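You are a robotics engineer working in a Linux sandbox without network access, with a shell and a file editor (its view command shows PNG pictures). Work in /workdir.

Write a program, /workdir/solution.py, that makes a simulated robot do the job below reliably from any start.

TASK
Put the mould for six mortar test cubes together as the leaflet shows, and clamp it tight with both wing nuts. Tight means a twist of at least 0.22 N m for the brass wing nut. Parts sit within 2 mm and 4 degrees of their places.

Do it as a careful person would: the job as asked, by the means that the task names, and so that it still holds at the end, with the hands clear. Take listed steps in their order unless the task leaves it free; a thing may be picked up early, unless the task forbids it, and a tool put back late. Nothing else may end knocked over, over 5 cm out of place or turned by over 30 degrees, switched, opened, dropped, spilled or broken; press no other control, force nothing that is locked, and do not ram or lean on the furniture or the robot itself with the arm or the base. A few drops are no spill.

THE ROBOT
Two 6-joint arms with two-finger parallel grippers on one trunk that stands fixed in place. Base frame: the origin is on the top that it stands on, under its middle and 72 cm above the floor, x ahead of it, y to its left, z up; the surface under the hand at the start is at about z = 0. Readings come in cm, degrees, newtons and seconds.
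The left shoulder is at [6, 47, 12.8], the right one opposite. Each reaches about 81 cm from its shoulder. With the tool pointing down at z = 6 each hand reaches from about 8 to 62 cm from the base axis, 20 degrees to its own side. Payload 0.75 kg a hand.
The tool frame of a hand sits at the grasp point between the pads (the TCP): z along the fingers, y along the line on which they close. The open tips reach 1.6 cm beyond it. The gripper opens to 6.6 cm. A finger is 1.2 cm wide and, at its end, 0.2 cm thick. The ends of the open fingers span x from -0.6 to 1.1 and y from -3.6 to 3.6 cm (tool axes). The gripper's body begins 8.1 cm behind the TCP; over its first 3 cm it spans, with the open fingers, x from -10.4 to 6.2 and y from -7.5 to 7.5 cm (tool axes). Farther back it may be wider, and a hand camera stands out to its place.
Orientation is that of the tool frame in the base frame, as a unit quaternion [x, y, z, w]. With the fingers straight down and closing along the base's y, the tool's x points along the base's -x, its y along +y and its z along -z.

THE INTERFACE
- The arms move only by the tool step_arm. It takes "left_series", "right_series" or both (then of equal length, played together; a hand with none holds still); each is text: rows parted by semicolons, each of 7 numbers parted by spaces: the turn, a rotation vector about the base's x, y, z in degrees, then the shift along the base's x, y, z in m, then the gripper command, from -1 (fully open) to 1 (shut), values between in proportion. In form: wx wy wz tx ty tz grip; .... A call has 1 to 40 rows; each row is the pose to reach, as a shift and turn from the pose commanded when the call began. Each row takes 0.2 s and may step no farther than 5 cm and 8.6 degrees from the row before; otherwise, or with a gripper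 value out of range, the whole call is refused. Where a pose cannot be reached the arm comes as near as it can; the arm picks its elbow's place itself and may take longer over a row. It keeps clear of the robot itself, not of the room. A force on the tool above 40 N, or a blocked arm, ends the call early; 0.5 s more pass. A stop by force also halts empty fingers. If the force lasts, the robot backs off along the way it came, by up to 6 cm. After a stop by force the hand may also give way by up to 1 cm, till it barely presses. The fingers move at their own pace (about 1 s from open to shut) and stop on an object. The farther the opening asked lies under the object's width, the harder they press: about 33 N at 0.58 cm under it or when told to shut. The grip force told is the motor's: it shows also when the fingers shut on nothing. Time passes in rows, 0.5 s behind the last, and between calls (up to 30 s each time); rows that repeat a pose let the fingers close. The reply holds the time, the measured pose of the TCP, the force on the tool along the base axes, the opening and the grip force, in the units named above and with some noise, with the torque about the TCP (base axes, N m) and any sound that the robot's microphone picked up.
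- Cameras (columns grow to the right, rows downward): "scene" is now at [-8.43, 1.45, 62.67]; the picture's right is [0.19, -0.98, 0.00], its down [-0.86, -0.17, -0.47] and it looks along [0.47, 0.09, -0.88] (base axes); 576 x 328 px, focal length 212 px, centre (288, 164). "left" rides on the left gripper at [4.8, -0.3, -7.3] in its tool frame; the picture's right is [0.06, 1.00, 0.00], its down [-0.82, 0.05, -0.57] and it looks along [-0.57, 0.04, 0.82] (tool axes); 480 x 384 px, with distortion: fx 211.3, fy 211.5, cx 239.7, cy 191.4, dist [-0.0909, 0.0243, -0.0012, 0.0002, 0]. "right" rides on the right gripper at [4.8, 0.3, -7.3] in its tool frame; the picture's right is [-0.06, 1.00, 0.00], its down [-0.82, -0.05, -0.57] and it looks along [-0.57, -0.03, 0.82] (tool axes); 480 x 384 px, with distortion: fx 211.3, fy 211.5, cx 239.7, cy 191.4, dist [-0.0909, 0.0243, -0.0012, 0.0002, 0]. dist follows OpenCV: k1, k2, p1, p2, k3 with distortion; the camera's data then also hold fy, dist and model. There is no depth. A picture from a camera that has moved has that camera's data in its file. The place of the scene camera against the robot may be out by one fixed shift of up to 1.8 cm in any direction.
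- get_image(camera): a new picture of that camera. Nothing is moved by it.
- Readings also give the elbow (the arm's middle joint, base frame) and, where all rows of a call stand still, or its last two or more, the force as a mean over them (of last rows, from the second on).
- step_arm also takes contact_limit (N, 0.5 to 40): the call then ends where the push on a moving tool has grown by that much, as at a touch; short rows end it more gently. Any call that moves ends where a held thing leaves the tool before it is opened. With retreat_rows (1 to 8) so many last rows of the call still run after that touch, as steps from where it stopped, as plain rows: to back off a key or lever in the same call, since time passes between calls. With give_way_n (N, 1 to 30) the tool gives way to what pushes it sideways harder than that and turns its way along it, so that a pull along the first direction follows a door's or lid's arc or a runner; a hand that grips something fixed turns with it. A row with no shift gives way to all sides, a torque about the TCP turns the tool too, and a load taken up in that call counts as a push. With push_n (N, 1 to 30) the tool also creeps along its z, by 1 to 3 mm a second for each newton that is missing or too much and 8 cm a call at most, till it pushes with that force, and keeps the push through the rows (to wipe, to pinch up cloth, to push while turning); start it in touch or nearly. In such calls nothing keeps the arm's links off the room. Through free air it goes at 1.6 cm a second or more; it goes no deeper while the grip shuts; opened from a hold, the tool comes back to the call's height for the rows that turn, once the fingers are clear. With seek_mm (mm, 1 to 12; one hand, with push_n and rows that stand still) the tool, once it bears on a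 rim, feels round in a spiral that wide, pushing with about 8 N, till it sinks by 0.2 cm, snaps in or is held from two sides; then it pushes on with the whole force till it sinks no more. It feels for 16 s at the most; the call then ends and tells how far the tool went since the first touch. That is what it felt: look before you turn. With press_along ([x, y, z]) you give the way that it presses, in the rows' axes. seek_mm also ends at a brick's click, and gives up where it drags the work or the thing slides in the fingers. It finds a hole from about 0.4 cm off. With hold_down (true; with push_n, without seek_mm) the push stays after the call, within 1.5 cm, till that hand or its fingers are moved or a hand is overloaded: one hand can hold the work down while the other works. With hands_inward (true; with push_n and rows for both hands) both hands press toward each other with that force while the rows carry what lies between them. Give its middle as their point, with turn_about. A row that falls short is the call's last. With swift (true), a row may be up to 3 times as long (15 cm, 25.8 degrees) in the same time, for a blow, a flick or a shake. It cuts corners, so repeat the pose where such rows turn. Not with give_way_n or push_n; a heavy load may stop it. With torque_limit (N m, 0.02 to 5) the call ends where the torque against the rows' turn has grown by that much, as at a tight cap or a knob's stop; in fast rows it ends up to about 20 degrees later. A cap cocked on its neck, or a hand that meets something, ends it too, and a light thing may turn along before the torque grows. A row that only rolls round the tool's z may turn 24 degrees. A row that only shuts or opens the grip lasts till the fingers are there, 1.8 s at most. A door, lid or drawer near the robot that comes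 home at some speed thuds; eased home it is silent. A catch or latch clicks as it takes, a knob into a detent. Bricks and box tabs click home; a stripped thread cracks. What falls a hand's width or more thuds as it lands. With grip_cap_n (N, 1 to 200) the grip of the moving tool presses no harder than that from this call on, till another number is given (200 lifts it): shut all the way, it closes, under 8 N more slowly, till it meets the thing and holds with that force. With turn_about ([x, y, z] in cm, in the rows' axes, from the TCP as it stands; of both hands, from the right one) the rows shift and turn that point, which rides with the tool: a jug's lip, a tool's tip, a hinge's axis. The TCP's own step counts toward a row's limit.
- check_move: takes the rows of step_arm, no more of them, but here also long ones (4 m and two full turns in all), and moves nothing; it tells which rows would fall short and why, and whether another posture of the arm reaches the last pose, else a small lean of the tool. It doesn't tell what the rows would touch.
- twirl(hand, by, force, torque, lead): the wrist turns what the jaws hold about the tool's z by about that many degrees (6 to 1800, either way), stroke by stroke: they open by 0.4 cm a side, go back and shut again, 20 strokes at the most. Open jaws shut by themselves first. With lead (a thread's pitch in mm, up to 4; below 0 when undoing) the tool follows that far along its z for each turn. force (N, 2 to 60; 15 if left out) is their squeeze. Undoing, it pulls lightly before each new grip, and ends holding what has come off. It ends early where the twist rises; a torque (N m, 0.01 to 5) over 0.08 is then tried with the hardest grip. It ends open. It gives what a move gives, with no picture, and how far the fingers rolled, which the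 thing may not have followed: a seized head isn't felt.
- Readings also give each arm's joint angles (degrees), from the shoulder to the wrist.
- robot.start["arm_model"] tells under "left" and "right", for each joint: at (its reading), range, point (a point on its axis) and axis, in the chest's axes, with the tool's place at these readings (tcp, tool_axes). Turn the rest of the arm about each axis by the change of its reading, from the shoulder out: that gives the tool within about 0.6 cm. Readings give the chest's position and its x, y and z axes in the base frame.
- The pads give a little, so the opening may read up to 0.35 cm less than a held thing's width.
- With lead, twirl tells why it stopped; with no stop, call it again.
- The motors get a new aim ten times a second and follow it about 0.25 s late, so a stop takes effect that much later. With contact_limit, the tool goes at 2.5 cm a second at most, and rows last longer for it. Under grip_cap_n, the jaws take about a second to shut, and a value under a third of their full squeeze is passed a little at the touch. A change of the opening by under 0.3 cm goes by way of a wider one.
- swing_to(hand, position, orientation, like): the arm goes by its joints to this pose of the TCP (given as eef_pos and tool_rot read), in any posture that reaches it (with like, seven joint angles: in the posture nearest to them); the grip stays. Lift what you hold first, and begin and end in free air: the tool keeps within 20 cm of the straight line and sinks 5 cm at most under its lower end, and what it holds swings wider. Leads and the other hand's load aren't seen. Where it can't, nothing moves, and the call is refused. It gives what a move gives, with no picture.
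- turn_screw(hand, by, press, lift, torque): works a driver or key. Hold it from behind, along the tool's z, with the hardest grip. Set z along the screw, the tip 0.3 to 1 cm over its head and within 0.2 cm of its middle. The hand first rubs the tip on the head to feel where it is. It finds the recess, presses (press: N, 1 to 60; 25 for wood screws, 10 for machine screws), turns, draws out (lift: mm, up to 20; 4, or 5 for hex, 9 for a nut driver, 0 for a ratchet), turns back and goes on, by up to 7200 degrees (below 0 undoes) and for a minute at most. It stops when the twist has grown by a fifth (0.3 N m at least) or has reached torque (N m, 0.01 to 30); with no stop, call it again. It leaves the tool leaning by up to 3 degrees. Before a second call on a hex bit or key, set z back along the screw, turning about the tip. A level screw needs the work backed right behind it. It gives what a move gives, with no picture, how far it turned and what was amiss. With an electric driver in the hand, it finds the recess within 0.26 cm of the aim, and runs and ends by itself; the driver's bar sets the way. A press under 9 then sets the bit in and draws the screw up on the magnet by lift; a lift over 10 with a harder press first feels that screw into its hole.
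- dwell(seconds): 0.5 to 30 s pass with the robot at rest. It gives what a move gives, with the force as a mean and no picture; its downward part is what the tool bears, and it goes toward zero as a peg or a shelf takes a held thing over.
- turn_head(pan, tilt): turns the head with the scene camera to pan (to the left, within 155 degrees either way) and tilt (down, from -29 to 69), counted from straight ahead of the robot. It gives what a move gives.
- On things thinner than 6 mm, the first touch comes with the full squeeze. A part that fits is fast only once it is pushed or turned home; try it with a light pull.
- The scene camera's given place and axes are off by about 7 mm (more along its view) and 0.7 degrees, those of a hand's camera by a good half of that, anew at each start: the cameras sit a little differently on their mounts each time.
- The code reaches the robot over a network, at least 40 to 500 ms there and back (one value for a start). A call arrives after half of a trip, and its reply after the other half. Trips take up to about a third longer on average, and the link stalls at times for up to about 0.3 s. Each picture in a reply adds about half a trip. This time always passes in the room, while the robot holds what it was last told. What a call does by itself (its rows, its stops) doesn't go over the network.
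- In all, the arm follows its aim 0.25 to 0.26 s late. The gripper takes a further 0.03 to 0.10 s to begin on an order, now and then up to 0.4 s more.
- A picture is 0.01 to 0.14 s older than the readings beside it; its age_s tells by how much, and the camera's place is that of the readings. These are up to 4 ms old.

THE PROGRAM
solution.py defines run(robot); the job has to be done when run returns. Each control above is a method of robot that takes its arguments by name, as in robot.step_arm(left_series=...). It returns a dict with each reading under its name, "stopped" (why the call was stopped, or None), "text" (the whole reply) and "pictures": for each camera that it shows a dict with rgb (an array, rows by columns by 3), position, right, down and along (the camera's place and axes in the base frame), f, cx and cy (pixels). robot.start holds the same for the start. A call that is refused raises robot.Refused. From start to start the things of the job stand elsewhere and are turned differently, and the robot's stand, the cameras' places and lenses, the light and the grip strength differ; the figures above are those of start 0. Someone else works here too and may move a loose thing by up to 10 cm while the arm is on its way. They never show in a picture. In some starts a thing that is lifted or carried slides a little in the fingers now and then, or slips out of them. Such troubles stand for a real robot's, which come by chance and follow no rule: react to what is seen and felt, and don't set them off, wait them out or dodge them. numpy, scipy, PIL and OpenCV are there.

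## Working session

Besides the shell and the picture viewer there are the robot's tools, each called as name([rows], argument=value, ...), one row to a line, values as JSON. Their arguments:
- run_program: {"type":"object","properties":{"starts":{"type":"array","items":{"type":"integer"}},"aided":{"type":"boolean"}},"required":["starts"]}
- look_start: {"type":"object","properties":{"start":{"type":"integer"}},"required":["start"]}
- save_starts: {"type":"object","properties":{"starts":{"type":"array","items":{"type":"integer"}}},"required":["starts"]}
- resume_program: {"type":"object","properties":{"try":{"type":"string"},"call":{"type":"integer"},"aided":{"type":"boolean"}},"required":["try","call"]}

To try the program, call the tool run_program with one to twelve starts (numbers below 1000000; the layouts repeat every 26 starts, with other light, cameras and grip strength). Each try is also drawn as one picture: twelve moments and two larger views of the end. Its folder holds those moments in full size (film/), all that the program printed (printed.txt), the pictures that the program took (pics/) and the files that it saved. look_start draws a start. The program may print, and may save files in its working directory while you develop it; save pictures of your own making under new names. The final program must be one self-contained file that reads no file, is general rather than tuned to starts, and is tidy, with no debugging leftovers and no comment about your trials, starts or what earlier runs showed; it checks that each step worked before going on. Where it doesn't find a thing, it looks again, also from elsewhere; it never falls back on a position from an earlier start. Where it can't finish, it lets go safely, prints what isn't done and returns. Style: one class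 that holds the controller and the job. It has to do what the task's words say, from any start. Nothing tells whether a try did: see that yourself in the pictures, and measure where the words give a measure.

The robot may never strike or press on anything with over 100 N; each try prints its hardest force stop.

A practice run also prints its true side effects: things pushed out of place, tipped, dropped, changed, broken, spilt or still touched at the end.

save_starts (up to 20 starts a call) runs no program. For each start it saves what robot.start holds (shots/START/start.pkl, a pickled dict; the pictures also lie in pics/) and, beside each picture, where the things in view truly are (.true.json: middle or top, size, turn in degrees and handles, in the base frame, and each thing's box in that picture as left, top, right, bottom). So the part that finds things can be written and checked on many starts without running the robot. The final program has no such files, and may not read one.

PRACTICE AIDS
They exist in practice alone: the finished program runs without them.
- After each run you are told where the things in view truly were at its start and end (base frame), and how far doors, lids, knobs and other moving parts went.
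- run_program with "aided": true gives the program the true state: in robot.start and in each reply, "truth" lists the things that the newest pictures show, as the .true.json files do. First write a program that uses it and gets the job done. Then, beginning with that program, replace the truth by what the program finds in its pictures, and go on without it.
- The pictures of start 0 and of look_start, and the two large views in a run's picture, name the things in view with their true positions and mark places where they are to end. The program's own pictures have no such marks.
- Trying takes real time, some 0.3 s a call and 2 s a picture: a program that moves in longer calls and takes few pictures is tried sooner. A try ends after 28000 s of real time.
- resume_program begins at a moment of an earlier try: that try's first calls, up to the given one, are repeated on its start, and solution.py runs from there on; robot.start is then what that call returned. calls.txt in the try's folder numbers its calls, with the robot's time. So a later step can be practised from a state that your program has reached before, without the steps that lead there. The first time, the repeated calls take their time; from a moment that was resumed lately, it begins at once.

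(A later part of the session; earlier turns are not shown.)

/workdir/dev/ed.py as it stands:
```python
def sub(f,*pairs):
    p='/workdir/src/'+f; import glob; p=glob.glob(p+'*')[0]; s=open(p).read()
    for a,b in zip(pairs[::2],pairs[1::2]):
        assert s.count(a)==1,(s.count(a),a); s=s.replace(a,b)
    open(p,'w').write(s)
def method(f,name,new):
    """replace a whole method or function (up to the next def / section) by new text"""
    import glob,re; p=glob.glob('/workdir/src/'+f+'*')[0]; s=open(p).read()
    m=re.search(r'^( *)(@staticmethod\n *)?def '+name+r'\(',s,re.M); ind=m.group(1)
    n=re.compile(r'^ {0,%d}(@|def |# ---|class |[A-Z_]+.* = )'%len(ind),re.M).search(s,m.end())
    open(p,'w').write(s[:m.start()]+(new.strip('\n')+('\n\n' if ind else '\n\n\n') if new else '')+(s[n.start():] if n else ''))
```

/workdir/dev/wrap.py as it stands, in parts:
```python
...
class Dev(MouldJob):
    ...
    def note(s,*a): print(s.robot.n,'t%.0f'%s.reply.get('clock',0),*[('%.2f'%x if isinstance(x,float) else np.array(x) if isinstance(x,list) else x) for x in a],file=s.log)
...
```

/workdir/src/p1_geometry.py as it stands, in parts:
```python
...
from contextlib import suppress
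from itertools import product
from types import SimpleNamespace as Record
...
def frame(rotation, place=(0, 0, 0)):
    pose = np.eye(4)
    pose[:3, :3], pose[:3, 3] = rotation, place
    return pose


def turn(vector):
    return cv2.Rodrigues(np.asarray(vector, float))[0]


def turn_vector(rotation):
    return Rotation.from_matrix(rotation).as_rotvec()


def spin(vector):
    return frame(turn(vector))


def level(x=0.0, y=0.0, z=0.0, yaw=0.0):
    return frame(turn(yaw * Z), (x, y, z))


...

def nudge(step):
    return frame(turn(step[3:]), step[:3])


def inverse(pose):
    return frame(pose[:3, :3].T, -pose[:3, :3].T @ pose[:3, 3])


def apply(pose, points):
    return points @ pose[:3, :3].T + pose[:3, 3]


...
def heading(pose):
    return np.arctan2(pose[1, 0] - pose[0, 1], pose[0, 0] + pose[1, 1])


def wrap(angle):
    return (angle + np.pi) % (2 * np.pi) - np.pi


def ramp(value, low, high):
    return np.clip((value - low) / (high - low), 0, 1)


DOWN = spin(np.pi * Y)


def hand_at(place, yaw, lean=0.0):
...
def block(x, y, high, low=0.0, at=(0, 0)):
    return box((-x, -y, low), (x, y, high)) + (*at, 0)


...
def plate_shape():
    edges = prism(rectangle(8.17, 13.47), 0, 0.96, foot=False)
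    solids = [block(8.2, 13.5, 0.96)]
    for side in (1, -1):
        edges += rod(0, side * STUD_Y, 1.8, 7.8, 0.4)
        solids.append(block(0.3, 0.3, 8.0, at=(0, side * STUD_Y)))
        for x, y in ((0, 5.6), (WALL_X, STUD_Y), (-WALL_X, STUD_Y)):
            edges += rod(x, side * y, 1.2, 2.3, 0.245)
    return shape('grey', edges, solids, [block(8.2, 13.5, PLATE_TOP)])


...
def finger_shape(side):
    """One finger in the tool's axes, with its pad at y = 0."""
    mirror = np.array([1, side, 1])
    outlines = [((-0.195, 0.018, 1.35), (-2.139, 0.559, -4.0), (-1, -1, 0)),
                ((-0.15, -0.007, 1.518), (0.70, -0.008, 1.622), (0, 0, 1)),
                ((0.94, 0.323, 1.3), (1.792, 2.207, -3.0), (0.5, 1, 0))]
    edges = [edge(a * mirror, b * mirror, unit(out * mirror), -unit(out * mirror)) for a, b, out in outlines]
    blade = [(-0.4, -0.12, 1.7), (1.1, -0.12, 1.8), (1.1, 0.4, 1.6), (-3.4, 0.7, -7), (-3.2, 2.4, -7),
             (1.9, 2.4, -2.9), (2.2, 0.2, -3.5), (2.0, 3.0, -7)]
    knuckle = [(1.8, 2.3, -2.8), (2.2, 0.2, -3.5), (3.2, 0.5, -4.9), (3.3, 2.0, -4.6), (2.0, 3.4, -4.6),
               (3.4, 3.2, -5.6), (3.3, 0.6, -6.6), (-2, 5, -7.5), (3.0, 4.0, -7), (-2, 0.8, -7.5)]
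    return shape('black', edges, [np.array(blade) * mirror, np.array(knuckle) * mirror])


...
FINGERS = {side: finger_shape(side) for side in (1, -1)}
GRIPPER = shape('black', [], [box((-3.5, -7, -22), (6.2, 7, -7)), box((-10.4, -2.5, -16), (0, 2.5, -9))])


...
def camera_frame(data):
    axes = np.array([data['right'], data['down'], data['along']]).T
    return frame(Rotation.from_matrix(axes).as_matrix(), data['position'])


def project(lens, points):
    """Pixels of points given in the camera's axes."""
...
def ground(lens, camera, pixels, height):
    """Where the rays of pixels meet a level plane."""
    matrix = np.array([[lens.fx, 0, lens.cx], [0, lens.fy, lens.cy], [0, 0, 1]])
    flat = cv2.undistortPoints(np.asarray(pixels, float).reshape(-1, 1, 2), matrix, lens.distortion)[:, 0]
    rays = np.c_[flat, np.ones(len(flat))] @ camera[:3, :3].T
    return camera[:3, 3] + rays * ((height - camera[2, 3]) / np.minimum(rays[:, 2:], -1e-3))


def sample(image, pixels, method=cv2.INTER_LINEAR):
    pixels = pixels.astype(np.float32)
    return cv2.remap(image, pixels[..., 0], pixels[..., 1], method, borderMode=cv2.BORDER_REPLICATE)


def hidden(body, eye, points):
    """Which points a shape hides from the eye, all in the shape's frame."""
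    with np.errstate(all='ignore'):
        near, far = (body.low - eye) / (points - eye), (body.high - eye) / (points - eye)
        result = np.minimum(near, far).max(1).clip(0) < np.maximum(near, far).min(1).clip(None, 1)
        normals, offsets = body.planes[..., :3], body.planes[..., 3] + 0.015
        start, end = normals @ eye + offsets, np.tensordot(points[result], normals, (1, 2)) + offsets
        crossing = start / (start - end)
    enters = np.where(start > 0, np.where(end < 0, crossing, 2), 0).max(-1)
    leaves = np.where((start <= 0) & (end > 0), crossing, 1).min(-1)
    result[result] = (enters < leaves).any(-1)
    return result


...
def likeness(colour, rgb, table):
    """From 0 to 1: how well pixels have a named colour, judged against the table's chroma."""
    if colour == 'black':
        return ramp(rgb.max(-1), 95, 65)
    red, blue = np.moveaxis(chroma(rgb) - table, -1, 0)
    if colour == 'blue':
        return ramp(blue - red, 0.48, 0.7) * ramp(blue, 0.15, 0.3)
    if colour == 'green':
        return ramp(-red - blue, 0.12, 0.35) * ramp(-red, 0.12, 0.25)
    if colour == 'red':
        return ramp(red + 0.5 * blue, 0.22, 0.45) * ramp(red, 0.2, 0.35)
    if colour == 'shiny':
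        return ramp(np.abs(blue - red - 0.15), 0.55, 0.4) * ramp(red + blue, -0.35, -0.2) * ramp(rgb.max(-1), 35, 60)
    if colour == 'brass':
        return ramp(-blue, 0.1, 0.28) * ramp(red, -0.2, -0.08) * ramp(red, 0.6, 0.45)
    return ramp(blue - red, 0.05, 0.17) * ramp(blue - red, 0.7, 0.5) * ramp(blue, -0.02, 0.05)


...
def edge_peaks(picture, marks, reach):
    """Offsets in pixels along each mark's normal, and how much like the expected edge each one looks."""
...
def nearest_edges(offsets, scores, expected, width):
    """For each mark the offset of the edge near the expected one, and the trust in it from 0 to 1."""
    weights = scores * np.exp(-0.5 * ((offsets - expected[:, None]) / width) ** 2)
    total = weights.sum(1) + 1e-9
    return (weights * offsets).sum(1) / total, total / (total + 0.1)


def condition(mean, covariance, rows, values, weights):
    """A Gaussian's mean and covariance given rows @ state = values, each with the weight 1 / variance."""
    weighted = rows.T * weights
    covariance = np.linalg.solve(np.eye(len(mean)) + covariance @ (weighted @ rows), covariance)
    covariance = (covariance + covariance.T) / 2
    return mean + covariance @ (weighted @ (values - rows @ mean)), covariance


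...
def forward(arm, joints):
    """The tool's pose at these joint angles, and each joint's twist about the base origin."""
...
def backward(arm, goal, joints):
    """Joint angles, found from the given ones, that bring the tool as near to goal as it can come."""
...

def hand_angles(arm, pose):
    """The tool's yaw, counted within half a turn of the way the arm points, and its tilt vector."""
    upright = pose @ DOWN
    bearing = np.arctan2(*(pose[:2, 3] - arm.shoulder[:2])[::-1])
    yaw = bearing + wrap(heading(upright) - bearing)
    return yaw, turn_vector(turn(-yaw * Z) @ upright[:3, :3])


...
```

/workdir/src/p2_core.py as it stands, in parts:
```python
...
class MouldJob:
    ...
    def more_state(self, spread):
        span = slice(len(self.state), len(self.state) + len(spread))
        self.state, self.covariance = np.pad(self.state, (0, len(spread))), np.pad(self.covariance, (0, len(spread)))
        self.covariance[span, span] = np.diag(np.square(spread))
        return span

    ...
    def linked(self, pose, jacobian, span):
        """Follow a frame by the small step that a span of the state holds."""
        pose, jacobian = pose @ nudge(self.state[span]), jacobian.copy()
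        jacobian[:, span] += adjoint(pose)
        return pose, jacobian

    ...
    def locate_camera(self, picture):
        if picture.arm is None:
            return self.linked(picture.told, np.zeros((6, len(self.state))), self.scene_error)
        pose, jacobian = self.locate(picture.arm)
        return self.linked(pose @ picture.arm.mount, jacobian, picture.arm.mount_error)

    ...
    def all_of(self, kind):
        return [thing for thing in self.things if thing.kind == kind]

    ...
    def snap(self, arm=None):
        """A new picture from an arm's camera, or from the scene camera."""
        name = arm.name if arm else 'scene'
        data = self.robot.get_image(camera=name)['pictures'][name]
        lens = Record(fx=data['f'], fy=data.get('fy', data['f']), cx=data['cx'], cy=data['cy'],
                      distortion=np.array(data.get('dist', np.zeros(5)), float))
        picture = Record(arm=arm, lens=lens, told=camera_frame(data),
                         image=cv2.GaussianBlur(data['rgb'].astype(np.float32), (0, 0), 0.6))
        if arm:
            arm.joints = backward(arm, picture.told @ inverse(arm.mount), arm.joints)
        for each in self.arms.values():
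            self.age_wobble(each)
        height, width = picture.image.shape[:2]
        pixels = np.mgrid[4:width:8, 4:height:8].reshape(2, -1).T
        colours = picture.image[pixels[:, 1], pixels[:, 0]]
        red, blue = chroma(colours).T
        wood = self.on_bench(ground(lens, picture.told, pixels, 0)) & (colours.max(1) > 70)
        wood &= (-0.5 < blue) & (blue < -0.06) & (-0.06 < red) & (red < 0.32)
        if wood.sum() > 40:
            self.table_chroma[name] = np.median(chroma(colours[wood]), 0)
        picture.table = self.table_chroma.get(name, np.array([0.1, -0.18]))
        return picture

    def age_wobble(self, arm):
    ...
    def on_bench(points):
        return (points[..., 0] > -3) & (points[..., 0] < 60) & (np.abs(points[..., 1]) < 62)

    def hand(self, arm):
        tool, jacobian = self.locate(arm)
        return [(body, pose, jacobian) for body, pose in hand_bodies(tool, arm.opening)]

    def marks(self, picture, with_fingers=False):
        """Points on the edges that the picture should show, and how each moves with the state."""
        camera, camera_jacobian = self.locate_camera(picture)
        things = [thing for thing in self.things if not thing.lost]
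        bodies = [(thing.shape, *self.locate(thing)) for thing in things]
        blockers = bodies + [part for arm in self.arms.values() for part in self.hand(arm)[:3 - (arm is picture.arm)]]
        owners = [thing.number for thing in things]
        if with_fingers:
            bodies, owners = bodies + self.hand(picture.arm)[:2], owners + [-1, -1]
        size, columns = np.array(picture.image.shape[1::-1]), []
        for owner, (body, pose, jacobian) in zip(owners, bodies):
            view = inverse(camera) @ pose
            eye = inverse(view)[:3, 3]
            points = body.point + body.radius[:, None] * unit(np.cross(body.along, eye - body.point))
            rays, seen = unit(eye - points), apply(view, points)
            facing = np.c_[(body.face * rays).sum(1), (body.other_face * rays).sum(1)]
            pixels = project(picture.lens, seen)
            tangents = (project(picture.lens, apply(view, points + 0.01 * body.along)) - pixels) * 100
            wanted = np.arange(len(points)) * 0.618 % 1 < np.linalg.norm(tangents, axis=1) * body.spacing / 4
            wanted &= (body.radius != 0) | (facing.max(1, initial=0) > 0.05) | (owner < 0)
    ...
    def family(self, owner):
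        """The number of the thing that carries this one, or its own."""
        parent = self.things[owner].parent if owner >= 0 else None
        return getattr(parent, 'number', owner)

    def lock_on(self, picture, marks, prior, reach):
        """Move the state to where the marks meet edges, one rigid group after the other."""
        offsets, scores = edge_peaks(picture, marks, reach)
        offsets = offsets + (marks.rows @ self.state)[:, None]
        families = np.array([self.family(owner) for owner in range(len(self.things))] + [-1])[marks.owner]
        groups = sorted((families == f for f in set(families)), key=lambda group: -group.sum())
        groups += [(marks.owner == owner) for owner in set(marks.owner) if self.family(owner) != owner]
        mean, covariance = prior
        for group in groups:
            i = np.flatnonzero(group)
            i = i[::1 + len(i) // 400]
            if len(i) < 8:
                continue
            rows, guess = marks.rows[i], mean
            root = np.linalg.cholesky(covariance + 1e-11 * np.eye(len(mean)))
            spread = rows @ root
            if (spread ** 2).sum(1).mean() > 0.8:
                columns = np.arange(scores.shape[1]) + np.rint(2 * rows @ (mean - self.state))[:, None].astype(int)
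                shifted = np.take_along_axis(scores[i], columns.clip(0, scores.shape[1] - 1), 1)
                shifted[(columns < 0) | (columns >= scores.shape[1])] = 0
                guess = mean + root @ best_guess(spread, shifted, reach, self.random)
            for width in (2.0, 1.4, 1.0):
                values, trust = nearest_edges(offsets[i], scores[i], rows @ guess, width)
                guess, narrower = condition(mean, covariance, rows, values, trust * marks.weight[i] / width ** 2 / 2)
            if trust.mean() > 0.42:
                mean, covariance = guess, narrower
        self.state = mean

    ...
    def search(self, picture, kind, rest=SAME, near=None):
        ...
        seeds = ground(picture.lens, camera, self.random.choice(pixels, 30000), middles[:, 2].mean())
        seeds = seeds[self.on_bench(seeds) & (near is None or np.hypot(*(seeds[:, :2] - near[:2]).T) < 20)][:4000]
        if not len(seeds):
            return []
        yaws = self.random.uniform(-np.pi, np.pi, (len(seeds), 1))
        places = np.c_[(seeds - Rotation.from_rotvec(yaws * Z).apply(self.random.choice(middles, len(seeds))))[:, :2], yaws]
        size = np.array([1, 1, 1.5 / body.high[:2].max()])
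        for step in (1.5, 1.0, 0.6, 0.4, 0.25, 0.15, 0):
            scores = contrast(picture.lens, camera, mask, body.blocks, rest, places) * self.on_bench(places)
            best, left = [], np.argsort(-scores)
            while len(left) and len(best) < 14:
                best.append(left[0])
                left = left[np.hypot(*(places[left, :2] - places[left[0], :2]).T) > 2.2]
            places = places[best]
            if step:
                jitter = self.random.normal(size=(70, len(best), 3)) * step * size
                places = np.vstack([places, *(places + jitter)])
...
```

View /workdir/pics/b.png

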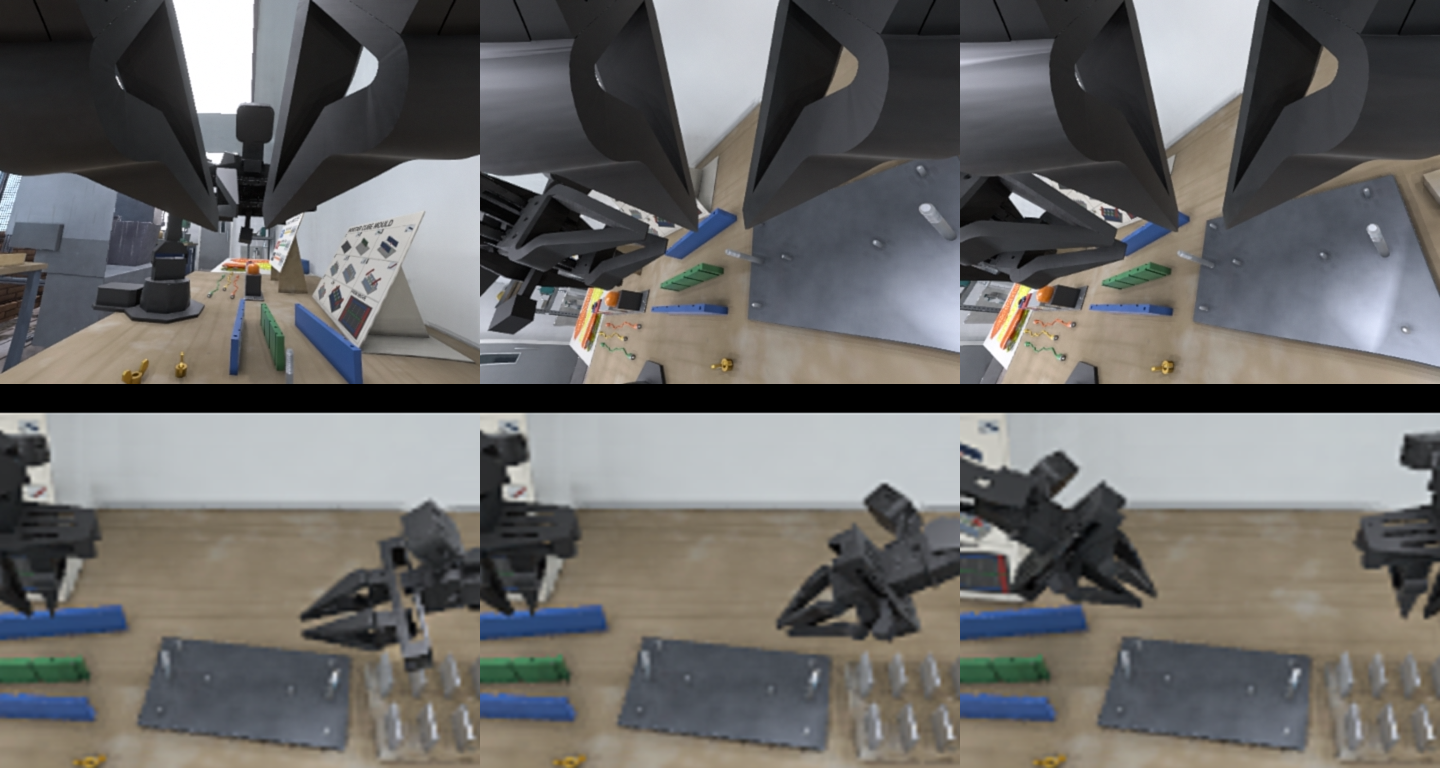

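```bash
cd /workdir; cp -r src /workdir/dev/src_v2; cat > /tmp/e.py <<'EOF'
from ed import *
method('p1','shape','''
def shape(colour, edges, solids, blocks=(), halo=-0.015):
    """Edges to fit, convex solids that take up room and hide what is behind them, and blocks to search for."""
    rows = np.array([np.r_[row, number] for number, rows in enumerate(edges) for row in rows]).reshape(-1, 16)
    hulls = [ConvexHull(corners) for corners in solids]
    planes = [np.unique(hull.equations.round(5), axis=0) for hull in hulls]
    most = max(len(p) for p in planes)
    cloud = [np.linspace(a, b, int(np.linalg.norm(b - a) / 0.4) + 2)
             for hull in hulls for facet in hull.simplices for a, b in combinations(hull.points[np.sort(facet)], 2)]
    corners = np.vstack(solids)
    return Record(colour=colour, point=rows[:, :3], along=rows[:, 3:6], face=rows[:, 6:9], other_face=rows[:, 9:12],
                  radius=rows[:, 12], kind=rows[:, 13], spacing=rows[:, 14], number=rows[:, 15], halo=halo,
                  planes=np.array([np.resize(p, (most, 4)) for p in planes]), cloud=np.unique(np.vstack(cloud), axis=0),
                  corners=corners, low=corners.min(0), high=corners.max(0), middle=(corners.min(0) + corners.max(0)) / 2,
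                  half=np.ptp(corners, axis=0) / 2, blocks=blocks)
''')
sub('p1',"from itertools import product","from itertools import combinations, islice, product",
"""            edges += rod(x, side * y, 1.2, 2.3, 0.245)
""","""            edges += rod(x, side * y, 1.2, 2.3, 0.245)
            solids.append(block(0.17, 0.17, PIN_TOP, at=(x, side * y)))
""",
"""    blade = [(-0.4, -0.12, 1.7), (1.1, -0.12, 1.8), (1.1, 0.4, 1.6), (-3.4, 0.7, -7), (-3.2, 2.4, -7),
             (1.9, 2.4, -2.9), (2.2, 0.2, -3.5), (2.0, 3.0, -7)]
    knuckle = [(1.8, 2.3, -2.8), (2.2, 0.2, -3.5), (3.2, 0.5, -4.9), (3.3, 2.0, -4.6), (2.0, 3.4, -4.6),
               (3.4, 3.2, -5.6), (3.3, 0.6, -6.6), (-2, 5, -7.5), (3.0, 4.0, -7), (-2, 0.8, -7.5)]
    return shape('black', edges, [np.array(blade) * mirror, np.array(knuckle) * mirror])
""","""    blade = [(-0.2, 0, 1.52), (-0.2, 0.2, 1.52), (0.75, 0, 1.62), (0.75, 0.2, 1.62), (0.95, 0, 1.3), (0.95, 0.32, 1.3),
             (-3.25, 0.85, -7), (-3.05, 2.25, -7), (1.8, 2.25, -2.95), (2.05, 0.35, -3.5), (1.9, 2.85, -7)]
    knuckle = [(1.7, 2.2, -2.9), (2.1, 0.35, -3.6), (3.1, 0.6, -4.9), (3.2, 2.0, -4.7), (1.9, 3.3, -4.7),
               (3.3, 3.1, -5.6), (3.2, 0.7, -6.6), (-1.9, 4.9, -7.5), (2.9, 3.9, -7), (-1.9, 0.9, -7.5)]
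    return shape('black', edges, [np.array(blade) * mirror, np.array(knuckle) * mirror], halo=0.14)
""",
"""GRIPPER = shape('black', [], [box((-3.5, -7, -22), (6.2, 7, -7)), box((-10.4, -2.5, -16), (0, 2.5, -9))])
""","""GRIPPER = shape('black', [], [box((-3.5, -7.5, -22), (6.2, 7.5, -8.1)), box((-10.4, -2.5, -20), (0, 2.5, -8.1)),
                              box((3.5, -2.2, -8.1), (6.2, 2.2, -7))])
TRUNK = shape('black', [], [block(4, 4, 30), block(6, 6, 13, at=(6, 47)), block(6, 6, 13, at=(6, -47))])
""",
"""        near, far = (body.low - eye) / (points - eye), (body.high - eye) / (points - eye)
""","""        near, far = (body.low - 0.2 - eye) / (points - eye), (body.high + 0.2 - eye) / (points - eye)
""","body.planes[..., 3] + 0.015","body.planes[..., 3] - body.halo",
"""def nudge(step):""",'''def about(point, vector):
    """A turn about an axis through a point."""
    return level(*point) @ spin(vector) @ level(*-point)


def nudge(step):''',
"""def wrap(angle):""",'''def tilt_of(tool):
    """How far a tool leans from pointing straight down, in degrees."""
    return np.arccos(np.clip(-tool[2, 2], -1, 1)) / DEG


def wrap(angle):''',
"DOWN = spin(np.pi * Y)\n","DOWN = spin(np.pi * Y)\nCUBE_TURNS = Rotation.create_group('O').as_matrix()\n",
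"""def hand_angles(arm, pose):
    \"\"\"The tool's yaw, counted within half a turn of the way the arm points, and its tilt vector.\"\"\"
    upright = pose @ DOWN
    bearing = np.arctan2(*(pose[:2, 3] - arm.shoulder[:2])[::-1])
    yaw = bearing + wrap(heading(upright) - bearing)
    return yaw, turn_vector(turn(-yaw * Z) @ upright[:3, :3])
""",'''def wrist_from_shoulder(arm, pose):
    return pose[:3, 3] - WRIST_LENGTH * pose[:3, 2] - arm.shoulder


def bearing(arm, pose):
    """The way in which the arm points when the tool has this pose."""
    return np.arctan2(*wrist_from_shoulder(arm, pose)[1::-1])


def hand_angles(arm, pose):
    """The tool's yaw, counted within half a turn of the arm's bearing, and its tilt vector."""
    upright = pose @ DOWN
    yaw = bearing(arm, pose) + wrap(heading(upright) - bearing(arm, pose))
    return yaw, turn_vector(turn(-yaw * Z) @ upright[:3, :3])


def within_limits(arm, pose):
    """Whether the arm's usual posture gives this tool pose, clear of the joints' ends and of a straight wrist."""
    swing = bearing(arm, pose) - bearing(arm, arm.home_tool)
    twist = hand_angles(arm, pose)[0] - hand_angles(arm, arm.home_tool)[0] - swing
    joints = backward(arm, pose, arm.home + np.r_[swing, 0, 0, 0, 0, twist] * np.sign(arm.axes[:, 2]))
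    return (np.abs(gap(pose, forward(arm, joints)[0])).max() < 0.05 and joints[4] > 18 * DEG and abs(joints[3]) < 2.0
            and (np.abs(joints - arm.limits.mean(1)) < np.ptp(arm.limits, axis=1) / 2 - 7 * DEG).all())
''',
"""* ((height - camera[2, 3]) / np.minimum(rays[:, 2:], -1e-3))""","""* ((height - camera[2, 3]) / np.minimum(rays[:, 2], -1e-3))[:, None]""")
method('p1','room','''
def cloud_of(bodies):
    return np.vstack([apply(pose, body.cloud) for body, pose in bodies])


def room(bodies, others):
    """About the least distance, up to 1.5, between two sets of shapes at their poses."""
    least = 1.5
    for solid, points in ((bodies, cloud_of(others)), (others, cloud_of(bodies))):
        for body, pose in solid:
            local = apply(inverse(pose), points)
            local = local[(np.abs(local - body.middle) < body.half + least).all(1)]
            heights = np.tensordot(local, body.planes[..., :3], (1, 2)) + body.planes[..., 3]
            least = heights.max(-1).min(initial=least)
    return least
''')
method('p1','contrast','''
def contrast(view, blocks, rotations, origins):
    """For each pose: by how much the view's mask is stronger inside the blocks' outline than outside."""
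    points, inner, outer, faces = [], [], [], []
    for corners in blocks:
        middle, half = corners.mean(0), np.ptp(corners, axis=0) / 2
        for i, j, k in ((0, 1, 2), (0, 2, 1), (1, 2, 0)):
            count = int(np.ceil(half[k] / 1.3))
            for a, b, step in product((1, -1), (1, -1), (np.arange(count) + 0.5) * 2 / count - 1):
                pair = np.array([a * np.eye(3)[i], b * np.eye(3)[j]])
                points.append(middle + (pair.sum(0) + step * np.eye(3)[k]) * half)
                inner.append(points[-1] - pair.sum(0) * np.minimum(half * 0.9, 0.6))
                outer.append(points[-1] + pair.sum(0) * min(0.8, 0.4 + half[:2].min() / 2))
                faces.append(pair * half[k] / count)
    eyes = np.einsum('nji,nj->ni', rotations, view.camera[:3, 3] - origins)
    facing = np.einsum('mfi,nmi->nmf', faces, eyes[:, None] - points)
    weight = (facing[..., 0] * facing[..., 1] < 0) * np.abs(faces).sum((1, 2))
    turned = np.swapaxes(view.camera[:3, :3].T @ rotations, 1, 2)
    offset = ((origins - view.camera[:3, 3]) @ view.camera[:3, :3])[:, None]
    inside, outside = (sample(view.mask, project(view.lens, np.array(p) @ turned + offset)) for p in (inner, outer))
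    return ((inside - 0.7 * outside) * weight).sum(1) / (weight.sum(1) + 1e-9)


def distinct(scores, features, apart, count=14):
    """Indices of the best scores whose features lie apart."""
    best, left = [], np.argsort(-scores)
    while len(left) and len(best) < count:
        best.append(left[0])
        left = left[np.linalg.norm(features[left] - features[left[0]], axis=1) > apart]
    return best
''')

# ---- seeing
sub('p2',"""            return self.linked(picture.told, np.zeros((6, len(self.state))), self.scene_error)""",
"""            return self.linked(picture.told, np.zeros((6, len(self.state))), picture.error)""",
"""        picture = Record(arm=arm, lens=lens, told=camera_frame(data),
""","""        picture = Record(arm=arm, lens=lens, told=camera_frame(data), error=self.scene_error, subject=None,
""",
"""        picture.table = self.table_chroma.get(name, np.array([0.1, -0.18]))
""","""        picture.table = self.table_chroma.get(name, np.array([0.1, -0.18]))
        picture.hands = [part for each in self.arms.values() if each is not arm for part in self.hand(each)]
""",
"""        blockers = bodies + [part for arm in self.arms.values() for part in self.hand(arm)[:3 - (arm is picture.arm)]]
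        owners = [thing.number for thing in things]
        if with_fingers:
            bodies, owners = bodies + self.hand(picture.arm)[:2], owners + [-1, -1]
        size, columns = np.array(picture.image.shape[1::-1]), []
        for owner, (body, pose, jacobian) in zip(owners, bodies):
""","""        fingers = self.hand(picture.arm)[:2] if picture.arm else []
        blockers = bodies + fingers + picture.hands
        subjects = [(thing.number, body) for thing, body in zip(things, bodies)
                    if picture.subject in (None, thing.number, self.family(thing.number))]
        size, columns = np.array(picture.image.shape[1::-1]), []
        for owner, (body, pose, jacobian) in subjects + [(-1, finger) for finger in fingers if with_fingers]:
""",
"""    def lock_on(self, picture, marks, prior, reach):""","""    def lock_on(self, picture, marks, reach):""",
"""        mean, covariance = prior
        for group in groups:""","""        mean, covariance = self.state, self.covariance
        for group in groups:""")
method('p2','fit','''
    def match(self, picture, start, with_fingers):
        """The belief that a picture leads to from a first guess, and how well each thing's edges are then met."""
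        mean, covariance, self.state = self.state, self.covariance, start
        result = Record(state=mean, covariance=covariance, merit=-np.inf, spread=0,
                        shown=np.zeros(len(self.things) + 1), support=np.zeros(len(self.things) + 1))
        marks = self.marks(picture, with_fingers)
        if len(marks.owner) >= 8:
            result.spread = np.percentile(np.sqrt(((marks.rows @ covariance) * marks.rows).sum(1)), 98)
        if result.spread > 0.9:
            self.lock_on(picture, marks, int(np.clip(3.5 * result.spread + 3, 6, 45)))
        for widths in ((2.0, 1.5, 1.2), (1.2, 1.0, 0.8), (0.8, 0.7)):
            marks = self.marks(picture, with_fingers)
            if len(marks.owner) < 8:
                break
            offsets, scores = edge_peaks(picture, marks, 4)
            offsets = offsets + (marks.rows @ self.state)[:, None]
            slots, counts = marks.owner % len(result.shown), np.where(marks.outline, 1, 0.4)
            result.shown = np.bincount(slots, minlength=len(result.shown))
            for width in widths:
                values, trust = nearest_edges(offsets, scores, marks.rows @ self.state, width)
                result.support = (np.bincount(slots, trust * counts, len(result.shown))
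                                  / np.bincount(slots, counts, len(result.shown)).clip(1))
                accepted = ((result.support > 0.4) & (result.shown >= 8))[slots]
                self.state, result.covariance = condition(mean, covariance, marks.rows, values,
                                                          trust * marks.weight * accepted)
            result.state, result.merit = self.state, ((trust - 0.45) * counts).sum()
        self.state = mean
        return result

    def fit(self, picture, thing=None, with_fingers=False):
        """Update the belief from a picture; other first guesses are tried while the given thing shows badly."""
        best = self.match(picture, self.state, with_fingers)
        for _ in range(12 if thing and best.spread > 1.5 else 0):
            if best.support[thing.number] > 0.72:
                break
            start = self.random.multivariate_normal(self.state, self.covariance, check_valid='ignore')
            best = max(best, self.match(picture, start, with_fingers), key=lambda result: result.merit)
        self.state, self.covariance, self.seen = best.state, best.covariance, best
''')
method('p2','look','''
    def look(self, arm, thing=None, with_fingers=False):
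        picture = self.snap(arm)
        self.fit(picture, thing, with_fingers)
        return picture

    def keep(self, picture, thing):
        """Make a hand camera's picture usable for one thing after the hand has moved on."""
        picture.told, picture.error = self.locate_camera(picture)[0], self.more_state(WOBBLE)
        picture.hands, picture.arm, picture.subject = picture.hands + self.hand(picture.arm)[:2], None, thing.number
        return picture

    def choose(self, pictures, thing, parent, poses, spread):
        """Believe that the thing has that one of the poses which fits the pictures best."""
        state, covariance, outcomes = self.state, self.covariance, []
        for pose in poses:
            self.state, self.covariance, seen = state.copy(), covariance.copy(), []
            self.put(thing, parent, pose, spread, pivot=level(*apply(pose, thing.shape.middle)))
            for picture in pictures:
                self.fit(picture)
                seen.append(self.seen)
            shown = sum(each.shown for each in seen)
            support = sum(each.support * each.shown for each in seen) / shown.clip(1)
            outcomes.append(((shown * (support - 0.45))[thing.number], self.state, self.covariance, thing.pivot,
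                             thing.rest, Record(shown=shown, support=support)))
        self.note('choose', thing.kind, np.array([outcome[0] for outcome in outcomes]).round().astype(int))
        _, self.state, self.covariance, thing.pivot, thing.rest, self.seen = max(outcomes, key=lambda each: each[0])
''')
method('p2','met','''
    def met(self, thing):
        """Whether the last picture showed the thing where it is believed to be."""
        return self.seen.shown[thing.number] >= 12 and self.seen.support[thing.number] > 0.53
''')
method('p2','search','''
    def view_for(self, picture, kind):
        """A picture's camera, and a mask of what has the colour of a kind of thing and is not yet explained."""
        camera, colour = self.locate_camera(picture)[0], SHAPES[kind].colour
        mask = likeness('bright' if colour == 'shiny' else colour, picture.image, picture.table).astype(np.float32)
        solid = (mask > 0.5).astype(np.uint8)
        if kind == 'rack':
            brush = np.ones((round(3.3 * picture.lens.fx / max(camera[2, 3], 10)) | 1,) * 2, np.uint8)
            solid[cv2.dilate(cv2.morphologyEx(solid, cv2.MORPH_OPEN, brush), brush) > 0] = 0
        if kind == 'nut':
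            _, blobs, sizes, centres = cv2.connectedComponentsWithStats(solid)
            depths = apply(inverse(camera), ground(picture.lens, camera, np.nan_to_num(centres), 1))[:, 2]
            solid[(sizes[:, cv2.CC_STAT_AREA] * (depths / picture.lens.fx) ** 2 > 16)[blobs]] = 0
        for thing in self.all_of(kind):
            points = apply(inverse(camera) @ self.pose(thing), thing.shape.cloud)
            points = points[points[:, 2] > 0.5 * np.linalg.norm(points, axis=1)]
            if len(points) and not thing.lost:
                outline = cv2.convexHull(project(picture.lens, points).round().astype(np.int32))
                for image in (mask, solid):
                    cv2.polylines(cv2.fillConvexPoly(image, outline, 0), [outline], True, 0, 2)
        return Record(lens=picture.lens, camera=camera, pixels=np.argwhere(solid)[:, ::-1],
                      mask=cv2.GaussianBlur(np.pad(mask[1:-1, 1:-1], 1), (0, 0), 0.7))

    def seeds(self, views, height, near):
        """Points that the masks cover: at a height for one view, at any height for several."""
        seeds = [np.zeros((0, 3))]
        for view in views:
            heights = height if len(views) == 1 else self.random.uniform(0.2, 7.5, 30000)
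            if len(view.pixels):
                seeds.append(ground(view.lens, view.camera, self.random.choice(view.pixels, 30000), heights))
        seeds = self.random.permutation(np.vstack(seeds))
        seeds = seeds[self.on_bench(seeds) & (near is None or np.hypot(*(seeds[:, :2] - near[:2]).T) < 18)][:30000]
        if len(views) > 1 and len(seeds):
            cover = sum(sample(view.mask, project(view.lens, apply(inverse(view.camera), seeds))[None])[0]
                        for view in views)
            seeds = seeds[np.argsort(-cover.round(), kind='stable')]
        return seeds[:5000]

    def search(self, pictures, kind, near=None, tumbled=False):
        """Likely poses of a kind of thing, best first, each with its score; one picture finds it only on the table."""
        body, views = SHAPES[kind], [self.view_for(picture, kind) for picture in pictures]
        middles, aloft = np.mean(body.blocks, 1), tumbled and len(views) > 1
        seeds = self.seeds(views, body.half.min() if tumbled else middles[:, 2].mean(), near)
        if not len(seeds):
            return []
        rests = CUBE_TURNS[np.abs(CUBE_TURNS[:, 2]) @ body.half < 3] if tumbled else np.eye(3)[None]
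        rotations = Rotation.from_rotvec(self.random.uniform(-np.pi, np.pi, (len(seeds), 1)) * Z).as_matrix()
        rotations = rotations @ self.random.choice(rests, len(seeds))
        centres = seeds + (rotations @ (body.middle - self.random.choice(middles, len(seeds)))[..., None])[..., 0]
        levers = np.sqrt((body.half ** 2).sum() - body.half ** 2)
        steps = (1.5, 1.0, 0.6, 0.4, 0.25, 0.15)
        for step in (*np.repeat(steps, 1 + aloft), 0):
            lowest = (rotations[:, 2] @ (body.corners - body.middle).T).min(1)
            centres[:, 2] = np.maximum(centres[:, 2] * aloft, -lowest)
            origins = centres - rotations @ body.middle
            scores = np.mean([contrast(view, body.blocks, rotations, origins) for view in views], 0)
            extents = (rotations * body.half @ np.swapaxes(rotations, 1, 2)).reshape(-1, 9)
            best = distinct(scores * self.on_bench(centres), np.c_[centres, extents * aloft],
                            np.median(body.half) / 2 if aloft else 2.2)
            found = [(scores[i], frame(rotations[i], origins[i])) for i in best]
            jitter = self.random.normal(size=(100 * len(best), 6)) * step
            jitter[:len(best)] = 0
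            centres, rotations = np.tile(centres[best], (100, 1)) + jitter[:, :3], np.tile(rotations[best], (100, 1, 1))
            turns = jitter[:, 3:] / levers if aloft else jitter[:, 5:] * rotations[:, 2] * 1.5 / body.half.max()
            rotations = rotations @ Rotation.from_rotvec(turns).as_matrix()
        return found
''')
sub('p1',"""    if colour == 'brass':""","""    if colour == 'bright':
        return likeness('grey', rgb, table) * ramp(rgb.max(-1) / np.median(rgb[rgb.max(-1) > 70].max(-1)), 0.6, 0.85)
    if colour == 'brass':""")
EOF
PYTHONPATH=dev python3 /tmp/e.py; grep -h 'held' runs/021_start{2,6,7,15}/log.txt | grep -o 'held \[.*' | tr -d '[]' | awk '{m=0; for(i=2;i<=4;i++) if($i*$i>.06) m=1; for(i=5;i<=7;i++) if($i*$i>16) m=1; if(m) print}' | head; for s in 2 6 7 15 3 12; do echo $s $(grep -c BLOCKED runs/021_start$s/log.txt) $(grep -c 'lowered' runs/021_start$s/log.txt) $(grep -c 'seated?' runs/021_start$s/log.txt); done
```

```text
held -0.13  0.00  0.09 -0.46  4.47  0.26
held -0.13 -0.00 -0.02 -0.19  4.30  0.04
held -0.16  0.01  0.03  0.31  5.71  0.05
held -0.13  0.02  0.16  0.65  5.05  0.07
held -0.03 -0.03  0.08 -1.20  4.17  0.17
held  0.01 -0.01 -0.00  0.94  5.46  0.57
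2 5 33 13
6 0 28 13
7 1 29 13
15 0 26 13
3 1 23 11
12 0 18 9
```

```bash
cd /workdir; ls; wc -l src/* dev/*.py
```

```text
dev
pics
runs
shots
solution.py
src
start0
   520 src/p1_geometry.py
   382 src/p2_core.py
   143 src/p3_motion.py
   405 src/p4_job.py
    11 dev/ed.py
   210 dev/geo.py
    30 dev/kin.py
    39 dev/lib0.py
    49 dev/mock.py
    14 dev/mont.py
     8 dev/show.py
    15 dev/t1.py
    27 dev/t10.py
    16 dev/t11.py
    17 dev/t12.py
    12 dev/t13.py
    14 dev/t2.py
    19 dev/t3.py
    16 dev/t4.py
    24 dev/t5.py
    26 dev/t6.py
    65 dev/t7.py
    16 dev/t8.py
    12 dev/t9.py
     7 dev/viz.py
    60 dev/wrap.py
    14 dev/zoom.py
  2171 total
```

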